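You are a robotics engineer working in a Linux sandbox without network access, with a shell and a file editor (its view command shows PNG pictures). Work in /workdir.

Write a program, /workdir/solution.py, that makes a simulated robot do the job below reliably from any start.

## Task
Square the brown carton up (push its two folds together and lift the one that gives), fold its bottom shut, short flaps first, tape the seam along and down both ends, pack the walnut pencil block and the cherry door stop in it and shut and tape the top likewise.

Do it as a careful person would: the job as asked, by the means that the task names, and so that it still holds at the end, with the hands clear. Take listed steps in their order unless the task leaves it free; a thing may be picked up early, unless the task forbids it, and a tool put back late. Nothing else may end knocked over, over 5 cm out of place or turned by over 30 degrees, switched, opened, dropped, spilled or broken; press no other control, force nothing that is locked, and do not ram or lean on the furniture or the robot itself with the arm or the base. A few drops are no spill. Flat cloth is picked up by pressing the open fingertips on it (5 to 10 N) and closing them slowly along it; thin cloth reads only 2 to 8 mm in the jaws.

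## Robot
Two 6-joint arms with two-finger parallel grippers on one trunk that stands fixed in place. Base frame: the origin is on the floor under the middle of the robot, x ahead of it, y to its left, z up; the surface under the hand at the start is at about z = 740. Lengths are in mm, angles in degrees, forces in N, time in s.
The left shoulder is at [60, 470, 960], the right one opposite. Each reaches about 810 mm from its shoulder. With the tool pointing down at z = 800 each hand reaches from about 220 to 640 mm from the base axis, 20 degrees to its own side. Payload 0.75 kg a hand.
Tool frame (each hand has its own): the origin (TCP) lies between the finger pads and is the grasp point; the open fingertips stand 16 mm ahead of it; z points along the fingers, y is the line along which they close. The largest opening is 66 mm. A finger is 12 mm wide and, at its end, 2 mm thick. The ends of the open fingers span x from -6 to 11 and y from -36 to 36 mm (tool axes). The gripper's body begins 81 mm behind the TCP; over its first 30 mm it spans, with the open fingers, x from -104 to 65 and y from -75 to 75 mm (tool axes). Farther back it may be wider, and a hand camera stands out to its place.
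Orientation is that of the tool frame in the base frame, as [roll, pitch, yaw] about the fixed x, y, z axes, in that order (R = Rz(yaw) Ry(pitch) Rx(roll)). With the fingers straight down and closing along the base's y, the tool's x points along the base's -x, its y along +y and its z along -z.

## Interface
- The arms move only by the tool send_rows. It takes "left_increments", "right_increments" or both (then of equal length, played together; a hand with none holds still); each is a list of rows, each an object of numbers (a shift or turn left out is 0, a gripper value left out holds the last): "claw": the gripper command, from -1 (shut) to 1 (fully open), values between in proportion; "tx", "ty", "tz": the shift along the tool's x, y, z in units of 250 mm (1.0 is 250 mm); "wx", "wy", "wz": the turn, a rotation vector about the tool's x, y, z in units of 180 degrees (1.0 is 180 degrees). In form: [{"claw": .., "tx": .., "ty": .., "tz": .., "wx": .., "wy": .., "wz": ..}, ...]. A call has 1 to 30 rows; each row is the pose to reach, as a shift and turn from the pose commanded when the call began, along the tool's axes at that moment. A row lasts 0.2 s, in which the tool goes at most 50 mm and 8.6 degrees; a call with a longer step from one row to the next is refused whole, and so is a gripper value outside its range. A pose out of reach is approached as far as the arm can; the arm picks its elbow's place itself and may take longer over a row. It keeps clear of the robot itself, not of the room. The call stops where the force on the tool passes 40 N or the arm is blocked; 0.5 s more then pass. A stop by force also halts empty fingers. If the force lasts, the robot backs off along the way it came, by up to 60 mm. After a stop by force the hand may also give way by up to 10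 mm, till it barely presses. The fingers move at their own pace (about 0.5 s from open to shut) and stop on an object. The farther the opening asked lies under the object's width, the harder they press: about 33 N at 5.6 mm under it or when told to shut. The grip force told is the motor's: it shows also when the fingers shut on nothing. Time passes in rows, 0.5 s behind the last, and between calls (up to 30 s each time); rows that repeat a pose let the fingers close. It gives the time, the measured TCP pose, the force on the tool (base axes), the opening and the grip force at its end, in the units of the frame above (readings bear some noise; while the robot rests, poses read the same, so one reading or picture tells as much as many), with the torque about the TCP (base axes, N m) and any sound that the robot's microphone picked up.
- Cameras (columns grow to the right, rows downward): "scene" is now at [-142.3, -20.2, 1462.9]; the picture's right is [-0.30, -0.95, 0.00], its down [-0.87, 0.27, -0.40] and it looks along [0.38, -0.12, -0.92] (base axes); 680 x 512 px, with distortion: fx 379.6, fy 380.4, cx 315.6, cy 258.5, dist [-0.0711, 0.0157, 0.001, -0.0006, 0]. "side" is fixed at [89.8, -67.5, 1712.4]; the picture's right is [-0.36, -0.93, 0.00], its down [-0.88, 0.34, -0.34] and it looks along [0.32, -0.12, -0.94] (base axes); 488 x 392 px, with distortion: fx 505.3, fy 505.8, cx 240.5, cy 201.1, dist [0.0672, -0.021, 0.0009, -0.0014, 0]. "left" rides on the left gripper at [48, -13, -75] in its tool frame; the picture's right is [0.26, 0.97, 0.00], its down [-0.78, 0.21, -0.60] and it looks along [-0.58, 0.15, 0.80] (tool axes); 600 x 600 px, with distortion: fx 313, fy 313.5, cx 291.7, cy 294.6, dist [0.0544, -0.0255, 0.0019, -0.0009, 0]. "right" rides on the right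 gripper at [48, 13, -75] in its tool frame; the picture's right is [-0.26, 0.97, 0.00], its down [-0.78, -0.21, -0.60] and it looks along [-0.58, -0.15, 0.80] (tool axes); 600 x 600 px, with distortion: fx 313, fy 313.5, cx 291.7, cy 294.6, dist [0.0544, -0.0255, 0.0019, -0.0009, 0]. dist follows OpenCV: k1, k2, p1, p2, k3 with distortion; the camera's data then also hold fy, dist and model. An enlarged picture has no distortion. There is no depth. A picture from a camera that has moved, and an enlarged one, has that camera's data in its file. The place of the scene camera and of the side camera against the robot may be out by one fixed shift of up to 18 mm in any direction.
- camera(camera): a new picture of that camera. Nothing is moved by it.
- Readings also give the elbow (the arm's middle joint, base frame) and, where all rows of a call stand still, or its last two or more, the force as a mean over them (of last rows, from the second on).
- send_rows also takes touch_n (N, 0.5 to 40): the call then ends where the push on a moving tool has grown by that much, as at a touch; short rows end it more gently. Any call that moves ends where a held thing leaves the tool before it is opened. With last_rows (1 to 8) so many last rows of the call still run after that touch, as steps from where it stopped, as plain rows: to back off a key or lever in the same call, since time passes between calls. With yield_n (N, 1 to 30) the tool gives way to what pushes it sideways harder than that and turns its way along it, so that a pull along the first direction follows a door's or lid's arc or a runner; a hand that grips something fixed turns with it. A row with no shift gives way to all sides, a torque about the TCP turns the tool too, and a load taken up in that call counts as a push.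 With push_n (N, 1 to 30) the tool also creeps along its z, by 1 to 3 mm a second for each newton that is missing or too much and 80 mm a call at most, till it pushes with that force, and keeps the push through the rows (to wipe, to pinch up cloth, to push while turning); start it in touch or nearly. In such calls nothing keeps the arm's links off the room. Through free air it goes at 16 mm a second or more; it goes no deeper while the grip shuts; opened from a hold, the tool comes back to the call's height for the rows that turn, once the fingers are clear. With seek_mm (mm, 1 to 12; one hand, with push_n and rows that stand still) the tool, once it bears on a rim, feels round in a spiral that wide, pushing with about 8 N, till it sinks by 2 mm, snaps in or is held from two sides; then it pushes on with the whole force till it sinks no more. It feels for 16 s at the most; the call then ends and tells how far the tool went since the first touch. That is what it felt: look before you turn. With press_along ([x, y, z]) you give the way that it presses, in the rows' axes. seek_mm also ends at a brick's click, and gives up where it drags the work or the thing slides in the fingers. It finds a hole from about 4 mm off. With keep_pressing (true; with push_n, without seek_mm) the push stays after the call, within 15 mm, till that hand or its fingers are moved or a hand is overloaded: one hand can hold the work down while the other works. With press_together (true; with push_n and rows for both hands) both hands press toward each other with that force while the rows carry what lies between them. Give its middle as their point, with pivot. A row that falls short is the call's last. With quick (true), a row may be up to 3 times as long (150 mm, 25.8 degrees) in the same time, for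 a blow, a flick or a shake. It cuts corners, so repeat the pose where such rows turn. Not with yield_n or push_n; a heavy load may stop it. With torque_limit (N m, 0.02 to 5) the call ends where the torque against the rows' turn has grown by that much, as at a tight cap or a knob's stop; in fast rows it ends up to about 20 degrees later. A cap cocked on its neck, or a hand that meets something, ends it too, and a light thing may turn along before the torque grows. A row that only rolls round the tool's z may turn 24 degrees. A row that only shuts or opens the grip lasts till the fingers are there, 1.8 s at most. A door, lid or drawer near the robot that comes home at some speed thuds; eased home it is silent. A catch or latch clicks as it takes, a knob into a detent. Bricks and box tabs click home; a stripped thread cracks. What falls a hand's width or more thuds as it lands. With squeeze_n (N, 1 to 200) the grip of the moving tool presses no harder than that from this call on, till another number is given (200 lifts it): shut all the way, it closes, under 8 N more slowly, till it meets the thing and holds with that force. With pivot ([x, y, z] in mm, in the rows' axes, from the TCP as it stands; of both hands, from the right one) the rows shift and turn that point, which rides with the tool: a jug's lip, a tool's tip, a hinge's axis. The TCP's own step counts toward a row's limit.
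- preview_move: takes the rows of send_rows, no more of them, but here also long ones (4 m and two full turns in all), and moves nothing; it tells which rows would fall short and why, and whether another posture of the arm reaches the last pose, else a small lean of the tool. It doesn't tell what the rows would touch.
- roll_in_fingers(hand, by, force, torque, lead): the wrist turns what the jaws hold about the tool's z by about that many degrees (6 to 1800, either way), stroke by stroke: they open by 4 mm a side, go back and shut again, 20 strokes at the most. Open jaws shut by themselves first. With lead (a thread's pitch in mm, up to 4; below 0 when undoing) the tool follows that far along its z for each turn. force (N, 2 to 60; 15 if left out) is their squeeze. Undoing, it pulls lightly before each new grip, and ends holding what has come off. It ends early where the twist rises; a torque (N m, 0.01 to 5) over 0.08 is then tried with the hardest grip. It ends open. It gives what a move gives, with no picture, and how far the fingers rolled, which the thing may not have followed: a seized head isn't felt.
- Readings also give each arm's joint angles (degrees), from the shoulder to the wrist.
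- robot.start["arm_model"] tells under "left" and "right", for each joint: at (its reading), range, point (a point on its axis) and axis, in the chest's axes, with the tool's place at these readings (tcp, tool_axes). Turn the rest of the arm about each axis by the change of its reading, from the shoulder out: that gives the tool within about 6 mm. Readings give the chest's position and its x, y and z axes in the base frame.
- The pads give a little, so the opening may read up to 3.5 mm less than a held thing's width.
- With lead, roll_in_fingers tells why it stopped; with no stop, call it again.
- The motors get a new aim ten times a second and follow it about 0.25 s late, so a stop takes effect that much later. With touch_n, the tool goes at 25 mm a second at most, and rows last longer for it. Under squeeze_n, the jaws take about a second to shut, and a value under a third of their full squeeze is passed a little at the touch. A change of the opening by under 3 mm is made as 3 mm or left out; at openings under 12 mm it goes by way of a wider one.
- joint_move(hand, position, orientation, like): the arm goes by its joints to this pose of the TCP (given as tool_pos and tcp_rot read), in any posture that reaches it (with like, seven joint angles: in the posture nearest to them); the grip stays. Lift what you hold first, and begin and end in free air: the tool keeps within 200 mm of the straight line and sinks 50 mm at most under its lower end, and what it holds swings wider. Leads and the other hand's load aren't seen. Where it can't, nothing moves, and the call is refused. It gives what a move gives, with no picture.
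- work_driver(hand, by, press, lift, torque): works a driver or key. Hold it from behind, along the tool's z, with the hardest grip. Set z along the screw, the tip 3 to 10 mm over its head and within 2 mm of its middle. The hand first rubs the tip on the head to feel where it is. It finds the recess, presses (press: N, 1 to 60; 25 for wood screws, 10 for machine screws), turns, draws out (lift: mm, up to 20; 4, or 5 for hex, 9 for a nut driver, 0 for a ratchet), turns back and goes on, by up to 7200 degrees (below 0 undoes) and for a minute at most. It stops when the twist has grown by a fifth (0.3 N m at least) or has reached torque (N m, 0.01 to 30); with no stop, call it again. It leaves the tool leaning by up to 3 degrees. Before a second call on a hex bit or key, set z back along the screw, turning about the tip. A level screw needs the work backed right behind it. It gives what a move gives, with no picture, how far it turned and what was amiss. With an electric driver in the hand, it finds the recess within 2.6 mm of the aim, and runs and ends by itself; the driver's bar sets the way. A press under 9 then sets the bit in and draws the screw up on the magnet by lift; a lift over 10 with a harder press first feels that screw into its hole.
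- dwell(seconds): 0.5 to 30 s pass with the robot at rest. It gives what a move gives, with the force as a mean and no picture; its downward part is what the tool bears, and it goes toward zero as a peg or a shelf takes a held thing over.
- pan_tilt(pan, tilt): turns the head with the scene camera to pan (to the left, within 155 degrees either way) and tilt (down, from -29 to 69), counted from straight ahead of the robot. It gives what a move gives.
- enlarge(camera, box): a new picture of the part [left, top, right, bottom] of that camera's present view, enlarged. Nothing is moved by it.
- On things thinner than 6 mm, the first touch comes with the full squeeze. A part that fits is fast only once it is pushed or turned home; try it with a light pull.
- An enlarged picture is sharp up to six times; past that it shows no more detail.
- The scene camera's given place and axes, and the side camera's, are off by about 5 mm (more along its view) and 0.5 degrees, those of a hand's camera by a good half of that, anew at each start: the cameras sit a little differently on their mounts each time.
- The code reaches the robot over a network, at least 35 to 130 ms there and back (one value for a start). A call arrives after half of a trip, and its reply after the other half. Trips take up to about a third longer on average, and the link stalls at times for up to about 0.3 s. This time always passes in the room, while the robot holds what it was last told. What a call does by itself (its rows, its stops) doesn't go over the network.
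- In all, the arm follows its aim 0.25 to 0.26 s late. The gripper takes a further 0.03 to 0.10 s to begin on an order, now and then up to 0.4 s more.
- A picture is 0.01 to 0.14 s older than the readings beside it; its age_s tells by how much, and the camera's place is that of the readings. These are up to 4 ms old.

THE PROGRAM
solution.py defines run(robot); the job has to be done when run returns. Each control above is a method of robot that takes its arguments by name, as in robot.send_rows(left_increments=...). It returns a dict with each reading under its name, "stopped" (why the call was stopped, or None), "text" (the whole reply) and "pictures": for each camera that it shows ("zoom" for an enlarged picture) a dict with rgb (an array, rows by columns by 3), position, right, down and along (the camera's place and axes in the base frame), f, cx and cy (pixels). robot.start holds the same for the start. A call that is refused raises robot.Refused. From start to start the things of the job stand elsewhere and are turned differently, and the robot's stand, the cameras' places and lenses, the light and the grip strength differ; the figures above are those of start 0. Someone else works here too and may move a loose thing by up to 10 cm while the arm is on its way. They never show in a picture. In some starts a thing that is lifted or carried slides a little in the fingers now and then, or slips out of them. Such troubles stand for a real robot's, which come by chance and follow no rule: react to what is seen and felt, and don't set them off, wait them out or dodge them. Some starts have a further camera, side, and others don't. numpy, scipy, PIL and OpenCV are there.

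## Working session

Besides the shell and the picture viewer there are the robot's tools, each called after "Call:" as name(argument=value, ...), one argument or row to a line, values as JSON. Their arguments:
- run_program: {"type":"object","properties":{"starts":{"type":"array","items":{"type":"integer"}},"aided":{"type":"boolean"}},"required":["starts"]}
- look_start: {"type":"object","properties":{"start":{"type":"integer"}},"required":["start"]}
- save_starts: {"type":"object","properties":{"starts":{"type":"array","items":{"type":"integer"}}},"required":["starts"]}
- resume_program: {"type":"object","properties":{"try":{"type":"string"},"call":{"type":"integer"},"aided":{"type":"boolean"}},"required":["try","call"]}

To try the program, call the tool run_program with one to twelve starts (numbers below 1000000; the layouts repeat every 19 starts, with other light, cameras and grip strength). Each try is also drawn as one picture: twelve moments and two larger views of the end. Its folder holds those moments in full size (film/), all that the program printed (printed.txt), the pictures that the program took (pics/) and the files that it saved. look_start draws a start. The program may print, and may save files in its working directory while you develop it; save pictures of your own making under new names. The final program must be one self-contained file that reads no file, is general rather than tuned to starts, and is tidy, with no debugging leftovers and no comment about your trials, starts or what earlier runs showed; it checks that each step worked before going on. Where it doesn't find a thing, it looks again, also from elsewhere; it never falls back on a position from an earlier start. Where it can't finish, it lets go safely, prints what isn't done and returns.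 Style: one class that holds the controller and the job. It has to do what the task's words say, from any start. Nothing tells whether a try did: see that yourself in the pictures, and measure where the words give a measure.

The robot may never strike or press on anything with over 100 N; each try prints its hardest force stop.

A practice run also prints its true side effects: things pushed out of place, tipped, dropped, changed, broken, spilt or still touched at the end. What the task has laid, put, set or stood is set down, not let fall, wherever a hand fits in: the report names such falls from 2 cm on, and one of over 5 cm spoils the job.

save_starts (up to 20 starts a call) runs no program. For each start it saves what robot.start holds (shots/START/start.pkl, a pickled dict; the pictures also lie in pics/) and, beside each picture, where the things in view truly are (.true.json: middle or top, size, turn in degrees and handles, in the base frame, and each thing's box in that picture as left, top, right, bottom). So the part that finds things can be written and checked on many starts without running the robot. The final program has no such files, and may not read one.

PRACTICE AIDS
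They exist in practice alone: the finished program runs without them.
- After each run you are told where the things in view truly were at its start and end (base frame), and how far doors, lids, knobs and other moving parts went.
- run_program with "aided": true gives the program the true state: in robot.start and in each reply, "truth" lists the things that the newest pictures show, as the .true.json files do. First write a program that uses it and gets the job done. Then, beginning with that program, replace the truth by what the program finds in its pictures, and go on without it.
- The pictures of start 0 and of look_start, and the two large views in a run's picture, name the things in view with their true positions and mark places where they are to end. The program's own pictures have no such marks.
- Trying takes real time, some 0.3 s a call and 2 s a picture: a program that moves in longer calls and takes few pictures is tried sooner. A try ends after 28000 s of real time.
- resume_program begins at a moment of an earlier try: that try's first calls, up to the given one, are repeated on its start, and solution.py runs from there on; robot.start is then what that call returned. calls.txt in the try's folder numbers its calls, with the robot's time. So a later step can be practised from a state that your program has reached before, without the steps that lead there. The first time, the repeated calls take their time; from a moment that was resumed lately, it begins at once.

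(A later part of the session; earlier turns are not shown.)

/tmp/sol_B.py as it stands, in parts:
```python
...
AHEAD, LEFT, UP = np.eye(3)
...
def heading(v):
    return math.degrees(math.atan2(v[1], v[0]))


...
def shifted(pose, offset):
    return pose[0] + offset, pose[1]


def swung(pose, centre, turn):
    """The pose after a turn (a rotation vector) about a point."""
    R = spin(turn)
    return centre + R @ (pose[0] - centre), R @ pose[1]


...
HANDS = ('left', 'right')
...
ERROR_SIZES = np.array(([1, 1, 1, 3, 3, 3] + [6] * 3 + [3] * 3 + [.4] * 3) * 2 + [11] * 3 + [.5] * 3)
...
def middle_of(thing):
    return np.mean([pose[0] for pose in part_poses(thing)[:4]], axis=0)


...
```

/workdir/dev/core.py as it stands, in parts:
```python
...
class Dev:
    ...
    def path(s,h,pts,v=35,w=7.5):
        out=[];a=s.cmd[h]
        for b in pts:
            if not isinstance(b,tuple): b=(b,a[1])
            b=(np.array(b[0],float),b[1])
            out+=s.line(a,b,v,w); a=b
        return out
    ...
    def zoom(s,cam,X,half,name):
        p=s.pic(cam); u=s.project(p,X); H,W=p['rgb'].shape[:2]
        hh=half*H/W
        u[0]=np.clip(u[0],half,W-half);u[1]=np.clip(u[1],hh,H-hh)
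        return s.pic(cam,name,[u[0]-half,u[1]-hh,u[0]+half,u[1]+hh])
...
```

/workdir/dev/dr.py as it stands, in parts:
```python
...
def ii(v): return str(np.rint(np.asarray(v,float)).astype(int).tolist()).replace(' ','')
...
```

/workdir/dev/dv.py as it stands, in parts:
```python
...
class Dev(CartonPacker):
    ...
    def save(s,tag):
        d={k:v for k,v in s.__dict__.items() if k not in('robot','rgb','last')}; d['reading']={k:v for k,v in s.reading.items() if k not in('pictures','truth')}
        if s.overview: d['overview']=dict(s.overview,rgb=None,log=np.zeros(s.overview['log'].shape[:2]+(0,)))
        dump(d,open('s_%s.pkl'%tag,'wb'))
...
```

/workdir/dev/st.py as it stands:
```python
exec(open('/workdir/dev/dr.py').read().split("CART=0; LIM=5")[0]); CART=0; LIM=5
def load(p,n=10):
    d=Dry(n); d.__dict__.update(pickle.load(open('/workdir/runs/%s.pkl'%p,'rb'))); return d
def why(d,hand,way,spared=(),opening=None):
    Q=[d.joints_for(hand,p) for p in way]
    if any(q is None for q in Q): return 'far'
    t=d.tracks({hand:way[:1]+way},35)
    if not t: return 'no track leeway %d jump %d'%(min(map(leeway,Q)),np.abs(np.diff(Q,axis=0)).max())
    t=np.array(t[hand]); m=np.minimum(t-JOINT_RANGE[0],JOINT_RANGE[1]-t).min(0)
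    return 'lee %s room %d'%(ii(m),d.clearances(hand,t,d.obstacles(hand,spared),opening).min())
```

```bash
cd /workdir; cat > /tmp/vf.py <<'E'
import sys,glob,json,os
from PIL import Image,ImageDraw
run=sys.argv[1]; starts=sys.argv[2:]; W=260; rows=[]
num=lambda f:int(os.path.basename(f).split('_')[0])
for s in starts:
    d='/workdir/runs/%s_start%s/pics/'%(run,s); T=[]; I=[]
    for f in sorted(glob.glob(d+'*right.json'),key=num):
        j=json.load(open(f))
        if num(f)>280 and j['right'][0]<-.85 and j['along'][1]>.7: T.append(f[:-4]+'png')
        if num(f)>280 and j['along'][2]<-.85 and j['along'][1]<-.08 and j['position'][1]>-230 and j['position'][2]<1080: I.append(f[:-4]+'png')
    rows.append((s,[sorted(glob.glob(d+'*zoom.png'),key=num)[-1]]+I[-1:]+T))
cols=max(len(T) for s,T in rows); im=Image.new('RGB',(W*cols,W*len(rows)))
for r,(s,T) in enumerate(rows):
    for c,f in enumerate(T):
        p=Image.open(f)
        if c>1: p=p.crop((80,0,520,440))
        im.paste(p.resize((W,W)),(c*W,r*W)); ImageDraw.Draw(im).text((3+c*W,r*W+3),'%s/%d'%(s,num(f)),fill='yellow')
im.save('/tmp/m.png'); print(im.size)
E
python3 /tmp/vf.py 119 240 242 243 244 245; cp /tmp/m.png /tmp/m1.png; python3 /tmp/vf.py 119 246 247 248 250 251; python3 -c "
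import pickle;print(pickle.load(open('/workdir/dev/lay.pkl','rb'))[3])"
```

```text
(1560, 1300)
(2080, 1300)
{'carton': (434.0, -149.0, -112.0), 'pencil block': (444.0, 143.0, -122.0), 'door stop': (318.0, 141.0, -94.0), 'tape gun': (437.0, -577.0, 21.0), 'leaflet': (np.float64(694.7223589471521), np.float64(-116.7670359414928), -105.43687984227445)}
```

View /tmp/m1.png

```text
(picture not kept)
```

View /tmp/m.png

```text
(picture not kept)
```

```bash
cd /workdir; cat > /tmp/fz.py <<'E'
exec(open('/workdir/dev/st.py').read())
import builtins
class Fz(Dry):
    def jolt(s,xy,turn):
        c=s.things['carton']; m=middle_of(c)
        s.things['carton']=dict(c,pose=shifted(swung(c['pose'],m,s.rng.normal()*turn*UP),np.r_[s.rng.normal(size=2)*xy,0]))
    def drag(s,g): super().drag(g); s.jolt(7,2.5); s.log.append('D')
    def calibrate(s,c): s.calibrated.update(HANDS); s.jolt(2,.5)
    def pop_open(s):
        flat=s.things['carton']['bends'][0]<=12; super().pop_open()
        if flat: s.jolt(6,2)
    def lean_over(s,t): super().lean_over(t); s.jolt(5,2)
    def stand_up(s): super().stand_up(); s.jolt(11,3)
    def swivel(s,*a,**k): super().swivel(*a,**k); s.jolt(11,3)
    def roll_over(s): super().roll_over(); s.jolt(8,3)
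    def tape_half(s,*a): super().tape_half(*a); s.jolt(3,1)
for n,seed in eval(sys.argv[1]):
    d=Fz(n); d.rng=np.random.default_rng(seed*100+n); d.errors=d.rng.normal(size=len(ERROR_SIZES))*ERROR_SIZES*.8; out=[]; t0=time.time()
    def print(*a): out.append(' '.join(map(str,a))[:95]+' '+(ii(middle_of(d.things['carton'])[:2])+' %d'%heading(d.things['carton']['pose'][1][:,0]) if 'carton' in d.things else ''))
    try: d.run()
    except Exception as e: out.append('CRASH '+traceback.format_exc()[-400:])
    builtins.print(n,seed,'%.0fs'%(time.time()-t0),''.join(l for l in d.log if l=='D'),len(out),list(dict.fromkeys(o for o in out if 'is packed' not in o))[:4],flush=True)
E
(OMP_NUM_THREADS=1 timeout 560 python3 /tmp/fz.py '[(n,1) for n in (2,13,14,0,1,3,4,5,6,7,8)]+[(2,3),(13,3),(14,3)]' > /tmp/f1.txt 2>&1 &); OMP_NUM_THREADS=1 timeout 560 python3 /tmp/fz.py '[(2,2),(13,2),(14,2)]+[(n,1) for n in (9,10,11,12,15,16,17,18)]+[(2,4),(13,4),(17,4)]' > /tmp/f2.txt 2>&1; sleep 5; cat /tmp/f1.txt /tmp/f2.txt
```

```text
2 1 62s DD 1 []
13 1 53s D 1 []
14 1 46s D 1 []
0 1 42s D 2 ['Trying to stand the carton on its top: a move is out of reach [395,-150] -90']
1 1 40s DD 1 []
3 1 38s D 1 []
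4 1 42s D 1 []
5 1 43s D 1 []
6 1 42s DD 1 []
7 1 44s D 1 []
8 1 46s D 1 []
2 3 44s D 1 []
2 2 60s D 1 []
13 2 42s DD 1 []
14 2 45s D 1 []
9 1 40s D 1 []
10 1 38s D 1 []
11 1 46s D 1 []
12 1 44s D 1 []
15 1 40s D 1 []
16 1 38s D 1 []
17 1 51s DD 1 []
18 1 41s D 1 []
2 4 42s D 1 []
```

```bash
cd /workdir; sed -n '256,$p' src/p5.py
```

```text
    def stand_up(self):
        """Pinch the lying carton's upper near flap, lift it till it hangs, and set it down with that mouth up."""
        carton = self.find('carton', folds=2.)
        if abs(carton['pose'][1][2, 1]) > .7:
            return
        ahead = unit(carton['pose'][1][:, 1] * np.sign(carton['pose'][1][0, 1]) * LEVEL)
        left, corners = np.cross(UP, ahead), np.vstack(corners_of(carton))
        grip = max((pose[0] for pose in part_poses(carton)[4:]), key=lambda hinge: hinge @ (UP - ahead)) - 42 * ahead
        depth, upright = ((corners - grip) @ ahead).max(), spin(-heading(ahead) * UP) @ spin(90 * left)
        end = (self.standing_place() + upright @ (grip - middle_of(carton))) * LEVEL + (TABLE + depth) * UP
        stages = [(22, 0, grip[2] - 6), (22, 0, grip[2] + 10)]
        stages += [(tilt, share, TABLE + 14 + depth * sin(tilt) + 156 * cos(tilt))
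                   for tilt, share in ((22, 0), (35, .25), (50, .5), (70, .8), (90, 1))] + [(90, 1, end[2] - 2)]

        def lifting(skew):
            axes = frame(cos(skew) * ahead + sin(skew) * left, -left)
            poses = [tip_at((grip + share * (end - grip)) * LEVEL + height * UP, spin(-share * heading(ahead) * UP) @ spin(tilt * left) @ axes)
                     for tilt, share, height in stages]
            return [shifted(poses[0], 6 * UP - 65 * ahead)] + poses

        way = self.choose('right', map(lifting, (22, 12, 0, -12, 34)), ('carton',), FULL_OPENING)
        if not way:
            raise RuntimeError('the flap is out of reach')
        self.travel('right', way[0], FULL_OPENING)
        self.still_there('carton')
        self.move(12, right=way[1])
        self.move(4, opening={'right': 0.}, right=way[2])
        self.grasp('right', .8, 8)
        self.move(14, right=way[3:-1])
        self.move(5, right=way[-1])
        self.things['carton'] = dict(carton, pose=(end + upright @ (carton['pose'][0] - grip), upright @ carton['pose'][1]))
        self.grip(right=40.)
        self.nudge(15, right=-75 * self.aim('right')[1][:, 2])
        self.park()
        if abs(self.find('carton', shift=15., turn=6., folds=4.)['pose'][1][2, 1]) < .7:
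            raise RuntimeError('the carton does not stand')

    def swivel(self, bearing, place):
        """Turn and shift the shut carton on the table, stroke by stroke, between the two hands' shut fingertips."""
        for stroke in range(8):
            carton = self.find('carton', shift=12., turn=8.)
            middle, now = middle_of(carton), heading(carton['pose'][1][:, 0])
            left_over, shift = wrap(bearing - now - 60) + 60, (place - middle) * LEVEL
            if abs(left_over) < 6 and norm(shift) < max(45, 11 * stroke):
                return self.park()
            strokes = [(start, np.clip(start + 1.15 * left_over, least, most), (LONG, SHORT)[k % 2] + CARD)
                       for least, most in ((45, 152), (55, 142), (55, 130)) for k in range(4) for start in [(now + 90 * k) % 360] if 35 < start < 160]
            for start, end, half in sorted(strokes, key=lambda s: .05 * abs(s[0] - 100) - (s[1] - s[0]) * np.sign(left_over)):
                def at(hand, dip, share, gap, height):
                    angle, side = start + share * (end - start), np.sign(SHOULDER[hand][1])
                    axes = pointing(-72 + .45 * (angle - 108) if hand == 'left' else 50 + .55 * (angle - 50), dip)
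                    return tip_at(middle + share * shift + side * (half + gap) * toward(angle) + height * UP, axes, -6)

                stages = [(0, 24, 70), (0, 20, 8), *((k / 8, 0, 8) for k in range(9)), (1, 20, 8), (1, 30, 80)]
                ways = {hand: self.choose(hand, ([at(hand, dip, *stage) for stage in stages] for dip in dips), ('carton', 'arm'), 0)
                        for hand, dips in zip(HANDS, ((49, 54, 59), (42, 48)))}
                if all(ways.values()):
                    break
            else:
                raise RuntimeError('the carton cannot be turned here')
            for hand in HANDS:
                self.travel(hand, ways[hand][0], 0)
            self.still_there('carton', 8)
            self.move(12, **{hand: ways[hand][1:3] for hand in HANDS})
            self.bear(left=-7 * toward(start), right=7 * toward(start))
            for first, push in ((3, 7 * toward((start + end) / 2)), (7, 7 * toward(end))):
                self.move(8, {'left': -push, 'right': push}, **{hand: ways[hand][first:first + 4] for hand in HANDS})
            self.things['carton'] = dict(carton, pose=shifted(swung(carton['pose'], middle, .87 * (end - start) * UP), shift))
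            self.relax(15, **{hand: ways[hand][-2:] for hand in HANDS})
        raise RuntimeError('the carton does not turn')

    def roll_over(self):
        """Lift the carton between the shut fingertips, beside the tape, and lay it on its side with its mouth to the robot."""
        carton = self.find('carton', shift=12., turn=6.)
        if carton['pose'][1][2, 1] > -.7:
            return
        middle, flaps = middle_of(carton), mouth(carton)
        left, end = flaps['left']['out'], self.standing_place() + (TABLE + SHORT + CARD) * UP
        top = (middle + end) / 2 * LEVEL + (TABLE + 165) * UP
        stages = [(middle + share * (top - middle), tilt) for share, tilt in ((0, 0), (.5, 0), (.6, 8), (.8, 18), (1, 35), (1, 55))]
        stages += [(top + share * (end - top), tilt) for share, tilt in ((.2, 70), (.45, 82), (.6, 90), (1, 90))]

        def at(hand, axes, place, tilt, gap=0.):
            out, turn = np.sign(SHOULDER[hand][1]) * left, spin(tilt * left)
            point = place + (LONG + CARD + gap) * out + 48 * turn @ flaps['near']['out']
            return touching(point, out, turn @ axes)

        def carried(place, tilt):
            return dict(carton, pose=shifted(swung(carton['pose'], middle, tilt * left), place - middle))

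        # The fingertips only hold if they meet the walls nearly square
        slants = [size * (cos(dip) * flaps['far']['out'] - sin(dip) * UP) for size in (.27, .34) for dip in (45, 30, 60)]
        ways = {hand: self.choose(hand, ([at(hand, axes, middle + 30 * UP, 0, 35), at(hand, axes, middle, 0, 20)]
                                         + [at(hand, axes, *stage) for stage in stages]
                                         + [at(hand, axes, end, 90, 22), at(hand, axes, end + 50 * UP, 90, 40)]
                                         for slant in slants for roll in (0, 180, 40, -40, 140, -140)
                                         for axes in [frame(slant - np.sign(SHOULDER[hand][1]) * left, slant) @ spin(roll * UP)]),
                                  ('carton', 'arm'), 0) for hand in HANDS}
        if not all(ways.values()):
            raise RuntimeError('the carton cannot be rolled over here')
        for hand in HANDS:
            self.travel(hand, ways[hand][0], 0)
        self.still_there('carton')
        self.move(10, **{hand: ways[hand][1:3] for hand in HANDS})
        self.bear(left=-17 * left, right=17 * left)
        self.move(8, **{hand: ways[hand][3] for hand in HANDS})
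        self.things['carton'] = carried(*stages[1])
        if not self.see('carton', resting=False, lift=10., tilt=3.) or middle_of(self.things['carton'])[2] < middle[2] + 8:
            self.move(8, **{hand: ways[hand][2] for hand in HANDS})
            self.things['carton'] = carton
            raise RuntimeError('the carton does not come up')
        self.move(10, **{hand: ways[hand][4:-2] for hand in HANDS})
        self.things['carton'] = carried(end, 90)
        self.relax(10, **{hand: ways[hand][-2:] for hand in HANDS})
        self.park()
        if self.find('carton', shift=15., turn=6.)['pose'][1][2, 1] < -.7:
            raise RuntimeError('the carton did not roll over')
```

```bash
cd /workdir; sed -n '1,55p;101,$p' src/p7.py; ls shots | tr '\n' ' '; ls shots/200 shots/200/pics; cat shots/200/pics/000_left.true.json | head -c 900
```

```text
    # ------------------------------------------------------------ packing

    @staticmethod
    def taking(item, along, height, turn, dip=90, lean=0):
        """The poses above and at an item for a grip across it; turn is from its length to where the fingers point."""
        position, R = item['pose']
        bearing = heading(R[:, 0]) + turn
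        axes = spin(lean * toward(bearing)) @ pointing(bearing, dip)
        hold = tip_at((position + along * R[:, 0]) * LEVEL + (TABLE + height + 6 * cos(dip)) * UP, axes)
        return [shifted(hold, 30 * UP - 25 * axes[:, 2]), hold]

    def packing_grip(self, item, least=.4):
        """The right hand's way to a grip from straight above at an item's end; None if it has none with such ease."""
        name = item['name']
        way = self.choose('right', (self.taking(item, end, 23, 180 * (end < 0)) for end in ITEMS[name]), (name,), FULL_OPENING)
        return way if way and self.ease('right', way, (name,), FULL_OPENING) > least else None

    def free_places(self, item, spots, room):
        """The item as it would lie at these spots, turned ever farther, wherever it has so much room."""
        others, (position, R) = self.thing_boxes(item['name']) + [BASE_PLATE], item['pose']
        for (x, y), turn in itertools.product(spots, sorted(range(-180, 180, 20), key=abs)):
            moved = dict(item, pose=(np.array([x, y, position[2]]), spin(turn * UP) @ R))
            cloud = skin(boxes_of(moved))
            if cloud[:, 0].min() > self.table_edge - 25 and distance([cloud], others)[0] > room:
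                yield moved

    def hand_over(self, item):
        """Bring an item within the right hand's reach."""
        spots = itertools.product(np.array([0, 10, 20, 40, 60]) + max(250, self.table_edge + 35), range(0, 141, 20))
        places = self.free_places(item, sorted(spots, key=lambda at: math.dist(at, (270, 50))), 25)
        if not self.carry(item, (place for place in places if self.packing_grip(place, .7))):
            self.make_room(item)

    def carry(self, item, places):
        """Set an item down at one of these places; tells whether a hand could."""
        name, balance, places = item['name'], BALANCE[item['name']], [place['pose'] for place in itertools.islice(places, 50)]
        slants = sorted(itertools.product((90, 70, 55, 42), (0, 10, -10, 20, -20), (0, 10, -10, 20, -20)),
                        key=lambda s: (90 - s[0]) / 3 + abs(s[1]) + 1.3 * abs(s[2]))
        for least, hand, (dip, skew, lean), turn in itertools.product((.7, .2), HANDS, slants, (0, 180)):
            way = self.taking(item, balance, 13, turn + skew, dip, lean)
            if self.ease(hand, way, (name, 'table'), FULL_OPENING) < least:
                continue
            hold = compose(invert(item['pose']), self.taking(item, balance, 13, turn, dip)[1])
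            ends = ([shifted(end, 50 * UP), end] for place in places for end in [compose(place, hold)])
            end = self.choose(hand, ends, (name, 'table'), FULL_OPENING)
            if end:
                break
        else:
            return False
        self.pick(hand, name, way, FULL_OPENING, 26, 50, balance * AHEAD)
        self.nudge(10, **{hand: 45 * UP})
        self.set_down(hand, end[1])
        return True


    def set_down(self, hand, pose):
        """Bring a held item to the table with the hand at about this pose, and let go."""
        name, held = self.held[hand]
        item = dict(self.things[name], pose=compose(pose, held))
        pose = compose(grounded(item)['pose'], invert(held))
        self.travel(hand, shifted(pose, 45 * UP))
        self.move(7, {hand: -3 * UP}, **{hand: pose})
        self.held[hand] = None
        self.relax(12, {hand: FULL_OPENING}, **{hand: [pose, pose, shifted(pose, 45 * UP - 30 * pose[1][:, 2])]})
        self.park(hand)

    def lower_in(self, name):
        """Lower the held item into the carton, beside what is in it, till its free end rests on the bottom.
        The hand only just fits between the flaps, so it goes in at the middle and then to the side."""
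        flaps = self.flaps()
        far, left, wall = flaps['far']['out'], flaps['left']['out'], flaps['far']['hinge'] * LEVEL + TABLE * UP
        taken = sum((self.things[other]['pose'][0] - wall) @ left for other in self.packed)
        first, last = -np.sign(taken) * np.array([16, 22]) if self.packed else (0, 26)
        way = [tip_at(wall - 37 * far + aside * left + height * UP, pointing(heading(far), 68))
               for aside, height in ((first, 265), (first, 92), (last, 84), (last, 63))]
        self.travel('right', way[0])
        self.still_there('carton')
        self.move(10, right=way[1])
        self.settle('right')
        self.move(5, right=way[2:])
        self.held['right'] = None
        self.grip(right=FULL_OPENING)
        self.move(12, right=way[2::-1])

    def lies_inside(self, name):
        """Look into the carton with the right hand's camera."""
        carton = self.find('carton')
        middle = middle_of(carton) * LEVEL + TABLE * UP
        self.travel('right', tip_at(middle + 215 * UP, pointing(heading(mouth(carton)['far']['out']), 105)), FULL_OPENING, False)
        view = self.view('right')
        walls = project(view['lens'], self.camera_pose(view), skin(boxes_of(carton)[:4]))
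        view['log'] = view['log'] - np.median(sample(view['log'], walls[None]), axis=1)
        for other in self.packed:  # paint it out, or it may pass for this one
            pixels = project(view['lens'], self.camera_pose(view), np.vstack(corners_of(self.things[other])))
            hull = cv2.convexHull(np.rint(pixels).astype(np.int32))
            cv2.polylines(cv2.fillConvexPoly(view['log'], hull, (0, 0, 0)), [hull], True, (0, 0, 0), 5)
        guesses = [dict(guess, pose=shifted(guess['pose'], 2 * CARD * UP), colour=shaded_wood) for guess in ways_to_lie(name, *middle[:2], 0)]
        return self.search(guesses, (32, 80), SEARCH[name][2], view, tilt=4.)

    def pack(self):
        """Put the items into the carton, the nearer one first."""
        for name in sorted(set(ITEMS) - self.packed, key=lambda name: self.things[name]['pose'][0][0]):
            if name in self.lifted and self.lies_inside(name):
                self.packed.add(name)
                continue
            self.park()
            self.find('carton')
            for _ in range(4):
                way = self.packing_grip(self.find(name, shift=12., turn=8.))
                if way:
                    break
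                self.hand_over(self.things[name])
            else:
                raise RuntimeError('the %s does not come within reach' % name)
            self.pick('right', name, way, FULL_OPENING, 26, 50)
            self.lifted.add(name)
            self.nudge(10, right=50 * UP)
            self.lower_in(name)
            if not self.lies_inside(name):
                raise RuntimeError('the %s is not in the carton' % name)
            self.packed.add(name)
        for name in ITEMS:
            self.things.pop(name, None)
        self.park()
        shift = (self.standing_place() - middle_of(self.find('carton'))) * LEVEL
        if norm(shift) > 35:
            self.draw_carton(shift)
0 1 10 11 12 13 14 15 16 17 18 2 200 201 202 203 204 205 206 207 208 209 210 211 212 213 214 215 216 217 218 219 220 221 222 223 224 225 226 227 228 229 230 231 232 233 234 235 236 237 238 239 3 4 5 6 7 8 9 shots/200:
pics
start.pkl

shots/200/pics:
000_left.json
000_left.png
000_left.true.json
000_right.json
000_right.png
000_right.true.json
000_scene.json
000_scene.png
000_scene.true.json
000_side.json
000_side.png
000_side.true.json
{"time_s": 0.0, "things": [{"name": "brown carton", "centre": [396.0, -148.0, 742.0], "size": [210.0, 101.0, 4.0], "yaw": -96.0, "tilt": 0, "foot_top_z": [740.0, 743.0], "box": [-3, -1, 193, 184]}, {"name": "walnut pencil block", "centre": [483.0, 112.0, 759.0], "size": [110.0, 44.0, 38.0], "yaw": 60.0, "tilt": 0, "foot_top_z": [740.0, 778.0], "box": [253, 209, 345, 305]}, {"name": "brown carton inside", "top": [351.0, -143.0, 818.0], "size": [198.0, 138.0], "yaw": -96.0}, {"name": "cherry door stop", "centre": [347.0, 109.0, 757.0], "size": [120.0, 38.0, 34.0], "yaw": 14.0, "tilt": 0, "foot_top_z": [740.0, 774.0], "box": [317, 57, 383, 199]}, {"name":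 "brown carton back top flap", "centre": [469.0, -306.0, 751.0], "handles": [[499.0, -309.0, 751.0]], "moves": "turns", "axis": [0.1, 1.0, 0.0], "pivot": [431.0, -302.0, 751.0], "now": 0.0, "shut_open": [90.0, 0.0], "box": [-24, 119, 12, 18
```

```bash
cd /workdir; ls; ls src dev; wc -l src/* solution.py; cat dev/clean.sh; cmp solution.py /tmp/sol_B.py && echo same
```

```text
dev
pics
runs
shots
solution.py
src
start0
dev:
a1.py
a2.py
a3.py
a4.py
a5.py
a6.py
a7.py
b.sh
b1.py
b2.py
b3.py
b4.py
b5.py
b6.py
b7.py
c1.py
c2.py
clean.sh
core.py
dr.py
dry.py
ds.py
dv.py
e1.py
e10.py
e11.py
e12.py
e13.py
e14.py
e15.py
e16.py
e17.py
e18.py
e19.py
e2.py
e20.py
e21.py
e22.py
e23.py
e24.py
e25.py
e26.py
e27.py
e28.py
e29.py
e3.py
e30.py
e31.py
e32.py
e33.py
e34.py
e35.py
e36.py
e37.py
e38.py
e39.py
e4.py
e40.py
e41.py
e42.py
e43.py
e5.py
e6.py
e7.py
e8.py
e9.py
edge.pkl
ex1.py
f1.py
f2.py
fitk.py
g1.py
g2.py
gl.sh
gt.py
h1.py
h2.py
h3.py
it.py
lay.pkl
lay.py
lg.sh
m.sh
mk.sh
mont.py
nt.py
pt.py
r1.py
r2.py
r3.py
rect.py
st.py
t1.py
te.py
toolview.py
vis.py
vt.py
x1.py

src:
p1.py
p2.py
p3.py
p4.py
p5.py
p6.py
p7.py
p9.py
   221 src/p1.py
   385 src/p2.py
   335 src/p3.py
   184 src/p4.py
   374 src/p5.py
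   416 src/p6.py
   173 src/p7.py
    68 src/p9.py
  2162 solution.py
  4318 total
#!/bin/bash
cd /workdir; cat src/p[1-9].py > solution.py
printf '\n\ndef run(robot):\n    CartonPacker(robot).run()\n' >> solution.py
python3 -c "import ast;ast.parse(open('/workdir/solution.py').read())"
same
```

```bash
cd /workdir; cat src/p4*
```

```text
    # ------------------------------------------------------------ looking

    def view(self, camera, thing=None):
        """Take a picture. The scene camera's is enlarged around the thing, if one is given."""
        if camera == 'scene' and thing:
            pixels = project(self.overview['lens'], self.camera_pose(self.overview), np.vstack(corners_of(thing)))
            size = np.array(self.overview['log'].shape[1::-1])
            half = size * np.clip(((np.ptp(pixels, axis=0) + 50) / size).max(), 1 / 5, 1) / 2
            centre = np.clip((pixels.min(0) + pixels.max(0)) / 2, half, size - half)
            box = np.rint(np.r_[centre - half, centre + half]).astype(int).tolist()
            picture = self.call('enlarge', camera=camera, box=box)['pictures']['zoom']
        else:
            picture = self.call('camera', camera=camera)['pictures'][camera]
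        U, _, V = np.linalg.svd(np.column_stack([picture['right'], picture['down'], picture['along']]))
        lens = (picture['f'], picture.get('fy', picture['f']), picture['cx'], picture['cy'], *picture.get('dist', [0] * 4)[:4])
        view = dict(camera=camera, log=log_colours(picture['rgb']), lens=lens, pose=(np.array(picture['position']), U @ V))
        view['screens'] = [BASE_PLATE] + self.thing_boxes(*[thing['name']] if thing else SEARCH)
        for hand in HANDS:
            view['screens'] += self.arm_boxes(hand)[:6 if hand == camera else None]
        if camera in HANDS:
            view['joints'] = self.joints(camera)
            view['pose'] = compose(invert(forward(camera, view['joints'])[0]), view['pose'])
            return view
        if not thing:
            self.overview = dict(view, cast=self.colour_cast(view))
        return dict(view, log=view['log'] - self.overview['cast'])

    def colour_cast(self, view):
        """How the head's picture differs from the usual in brightness and colour, told by the robot's grey base plate."""
        plate = np.array(list(itertools.product((60, 100, 140), range(-250, 251, 50), [833.])))
        colours = sample(view['log'], project(view['lens'], self.camera_pose(view), plate)[None])[0]
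        return (np.median(colours, axis=0) - (4.27, 0, 0)).astype(np.float32)

    def camera_pose(self, view, errors=None):
        errors = self.errors if errors is None else errors
        error = errors[ERRORS_OF[view['camera']]][-6:]
        pose = view['pose'][0] + error[:3], spin(error[3:]) @ view['pose'][1]
        return pose if view['camera'] == 'scene' else compose(self.arm(view['camera'], view['joints'], errors)[0], pose)

    def fitted(self, views, thing, spread):
        """The thing as it best fits the pictures, and how well. spread tells how it may differ from the guess."""
        views = [dict(view, seen_from=self.camera_pose(view)) for view in views]
        spread = np.diag(spread) if np.ndim(spread) == 1 else spread
        result = fit(views, lambda x, view: (varied(thing, x), view['seen_from']), np.zeros(len(spread)), spread)
        return varied(thing, result['x']), result['match']

    @staticmethod
    def slack(thing, shift=7., turn=3., lift=1., tilt=.3, folds=.3, flaps=.5):
        """A spread for a fit. flaps counts for the carton's upper flaps, if it stands."""
        if thing['name'] == 'tape gun' and not lies_flat(thing):  # it may lean more or less
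            foot = min(np.vstack(corners_of(thing)), key=lambda corner: corner[2])
            return pivoting(np.diag([shift, shift, lift]), np.diag([8., 8., turn]), thing['pose'][0] - foot)
        spread = [shift, shift, lift, tilt, tilt, turn]
        if thing['name'] == 'carton':
            top_up = thing['pose'][1][2, 1]
            spread += [folds] + [flaps if top_up < .7 else .5] * 4 + [flaps if top_up > -.7 else .5] * 4
        return np.array(spread)

    def flaps_swept(self, views, carton):
        """Try each upper flap through its whole range; their edges are too faint to guide the fit of the whole."""
        def merit(guess):
            probes = [probe(view, lambda x, v: (guess, self.camera_pose(v)), np.zeros(1), np.zeros((1, 1))) for view in views]
            return sum((polish([p], np.zeros(1), 1.5)[2] - .4).sum() for p in probes if p)

        for side in ('near', 'far', 'left', 'right'):
            flap = mouth(carton)[side]
            if side in HANDS and mouth(carton)['far']['angle'] > 60:  # it is covered
                continue
            angles = np.arange(-24, 126 if side in HANDS else 94, 3.)
            if side == 'near' or flap['angle'] < 12:  # the near one looks the same beyond 50 degrees, and none shuts by itself
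                angles = angles[(angles > 50) == (flap['angle'] > 50)]
            best = max(angles, key=lambda angle: merit(bent(carton, {flap['index']: angle})) - abs(angle - flap['angle']) / 25)
            carton = bent(carton, {flap['index']: best})
        return carton

    def see(self, name, camera='scene', resting=True, **slack):
        """Look at a thing where it is expected, and note how it is; tells whether it was there."""
        guess = grounded(self.things[name]) if resting else self.things[name]
        views = [self.view(camera, guess)]
        if camera in HANDS:  # from so near, glare changes the colours
            guess = dict(guess, colour=any_colour)
        thing, match = self.fitted(views, guess, self.slack(guess, **slack))
        if slack.get('flaps', 0) > 5 and abs(thing['pose'][1][2, 1]) > .7 and match > .25:
            thing, match = self.fitted(views, self.flaps_swept(views, thing), self.slack(thing, 1., .5, .5, .1, .5, 1.5))
        if match >= LEAST_MATCH[name]:
            self.things[name] = dict(self.things[name], pose=thing['pose'], bends=thing['bends'])
        return match >= LEAST_MATCH[name]

    def search(self, guesses, reach, turns, view, **slack):
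        """Search a picture for a thing around guesses of it; tells whether it was found. A match that would be
        mostly hidden counts for little."""
        name, camera = guesses[0]['name'], self.camera_pose(view)
        slack = dict(slack, shift=20. if name == 'leaflet' else 9., turn=5., lift=2.)
        view = dict(view, screens=view['screens'] + self.thing_boxes(name))
        tried = [self.fitted([view], place, self.slack(place, **slack)) for guess in guesses
                 for place in likely_places(view, camera, guess, reach, turns)]
        tried = [(thing, match * ramp(shadowed(skin(boxes_of(thing)), camera[0], view['screens']).mean(), .9, .5)) for thing, match in tried]
        thing, match = max(tried, key=lambda found: found[1])
        if match >= LEAST_MATCH[name]:
            self.things[name] = thing
        return match >= LEAST_MATCH[name]

    def guesses_of(self, name):
        """How a known thing may now lie, apart from a shift and a turn: the carton may have sprung or rolled.
        Whether it has rolled can only be told with the hands out of the way."""
        thing = grounded(self.things[name])
        if name != 'carton':
            return [thing]
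        if not self.squared:
            return [thing] + [bent(thing, {0: shear}) for shear in (FLAT, 20, 40, 60, 80, 100)]
        clear = all(norm(self.aim(hand)[0] - PARKED[hand][0]) < 250 for hand in HANDS)
        return [lowered(thing, roll * thing['pose'][1][:, 0]) for roll in ((0, 90, -90) if clear else (0,))]

    def find(self, name, **slack):
        """Find a thing that rests on the table: where it was, near there, anywhere, and with the arms out of the way."""
        for attempt in range(3):
            known, (place, reach, turns) = name in self.things, SEARCH[name]
            if known and self.see(name, **slack):
                return self.things[name]
            view, searches = self.view('scene'), [([lying(name, *place)], reach, turns)]
            if known:
                searches = [(self.guesses_of(name), (150, 150), range(-48, 49, 8))] * (name != 'tape gun')
                searches += [(ways_to_lie(name, *place), reach, range(0, 360, 12))] * (name != 'carton')
            if any(self.search(*search, view, **slack) and self.see(name, **slack) for search in searches):
                return self.things[name]
            self.stand_aside(attempt)
        raise RuntimeError('the %s is not to be seen' % name)

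    def stand_aside(self, attempt):
        """Take the free hands out of the head's view, to another place each time."""
        for hand in HANDS:
            if not self.held[hand] and not self.push[hand].any():
                self.travel(hand, shifted(PARKED[hand], attempt * (np.sign(SHOULDER[hand][1]) * 110 * LEFT + 40 * UP)), exact=False)

    def still_there(self, name, tolerance=5., cameras=('scene',), **slack):
        """Look again just before touching a thing, till a camera shows it; fail if it was moved meanwhile."""
        before = self.things[name]
        seen = any(self.see(name, camera, **slack) for camera in cameras)
        if not seen or self.steps(before['pose'], self.things[name]['pose'], tolerance, tolerance) > 1:
            raise RuntimeError('the %s is no longer where it was' % name)

    def find_table_edge(self):
        """How near to the robot the table reaches: a little nearer than its green mat, or than the nearest thing."""
        view, lines = self.view('scene'), np.arange(400, 195, -5.)
        points = np.array([[(x, y, TABLE) for y in range(-600, 301, 10)] for x in lines])
        green = (sample(view['log'], project(view['lens'], self.camera_pose(view), points))[..., 1] < -.1).sum(1) > 8
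        self.table_edge = min([*lines[np.logical_and.accumulate(green)]] + [middle_of(thing)[0] for thing in self.things.values()]) - 25

    def calibrate(self, count):
        """Find the errors of the arms' readings and of the cameras from views of the flat carton."""
        carton, size = self.find('carton'), len(self.errors)
        views = [self.view('scene', carton)]
        for hand in HANDS:
            for bearing, dip, roll in CALIBRATION_VIEWS[hand][:count]:
                R, side = pointing(bearing, dip, roll), np.sign(SHOULDER[hand][1])
                way = self.choose(hand, ([tip_at(middle_of(carton) + side * aside * LEFT - far * R[:, 2], R)]
                                         for aside in (40, 110, 180) for far in (150, 200, 260, 330)
                                         if far * sin(dip) > 105), opening=FULL_OPENING)
                if way:
                    self.travel(hand, way[0], FULL_OPENING, exact=False)
                    views.append(self.view(hand, carton))
            self.park(hand)
            self.still_there('carton', 4.)

        def model(x, view):
            camera, wobble = self.camera_pose(view, x[:size]), x[size + 15:]
            return varied(carton, x[size:size + 15]), (camera[0] + wobble[:3], spin(wobble[3:]) @ camera[1])

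        start = np.r_[self.errors, np.zeros(21)]
        prior = block_diag(np.linalg.cholesky(self.errors_cov), np.diag(self.slack(carton, 25., 2., 0., 0., .2, 0.)), np.zeros((6, 6)))
        x, cov, good = start, prior @ prior.T, []
        for view in views:
            sizes, modes = np.linalg.eigh(cov[:-6, :-6])
            spread = block_diag(modes * np.sqrt(np.where(sizes > 1e-6, sizes, 0)), np.diag([1.] * 3 + [.2] * 3))
            result = fit([view], model, np.r_[x[:-6], np.zeros(6)], spread, 3)
            if result['match'] > LEAST_MATCH['carton']:
                x, cov = result['x'], result['cov']
                good.append(view['camera'])
        if any(good.count(hand) < (sum(view['camera'] == hand for view in views) + 1) // 3 for hand in HANDS):
            raise RuntimeError('too few good views of the carton')
        self.errors, self.errors_cov = x[:size], cov[:size, :size]
        self.calibrated.update(camera for camera in good if good.count(camera) > 1)
        self.things['carton'] = varied(carton, x[size:size + 15])
```

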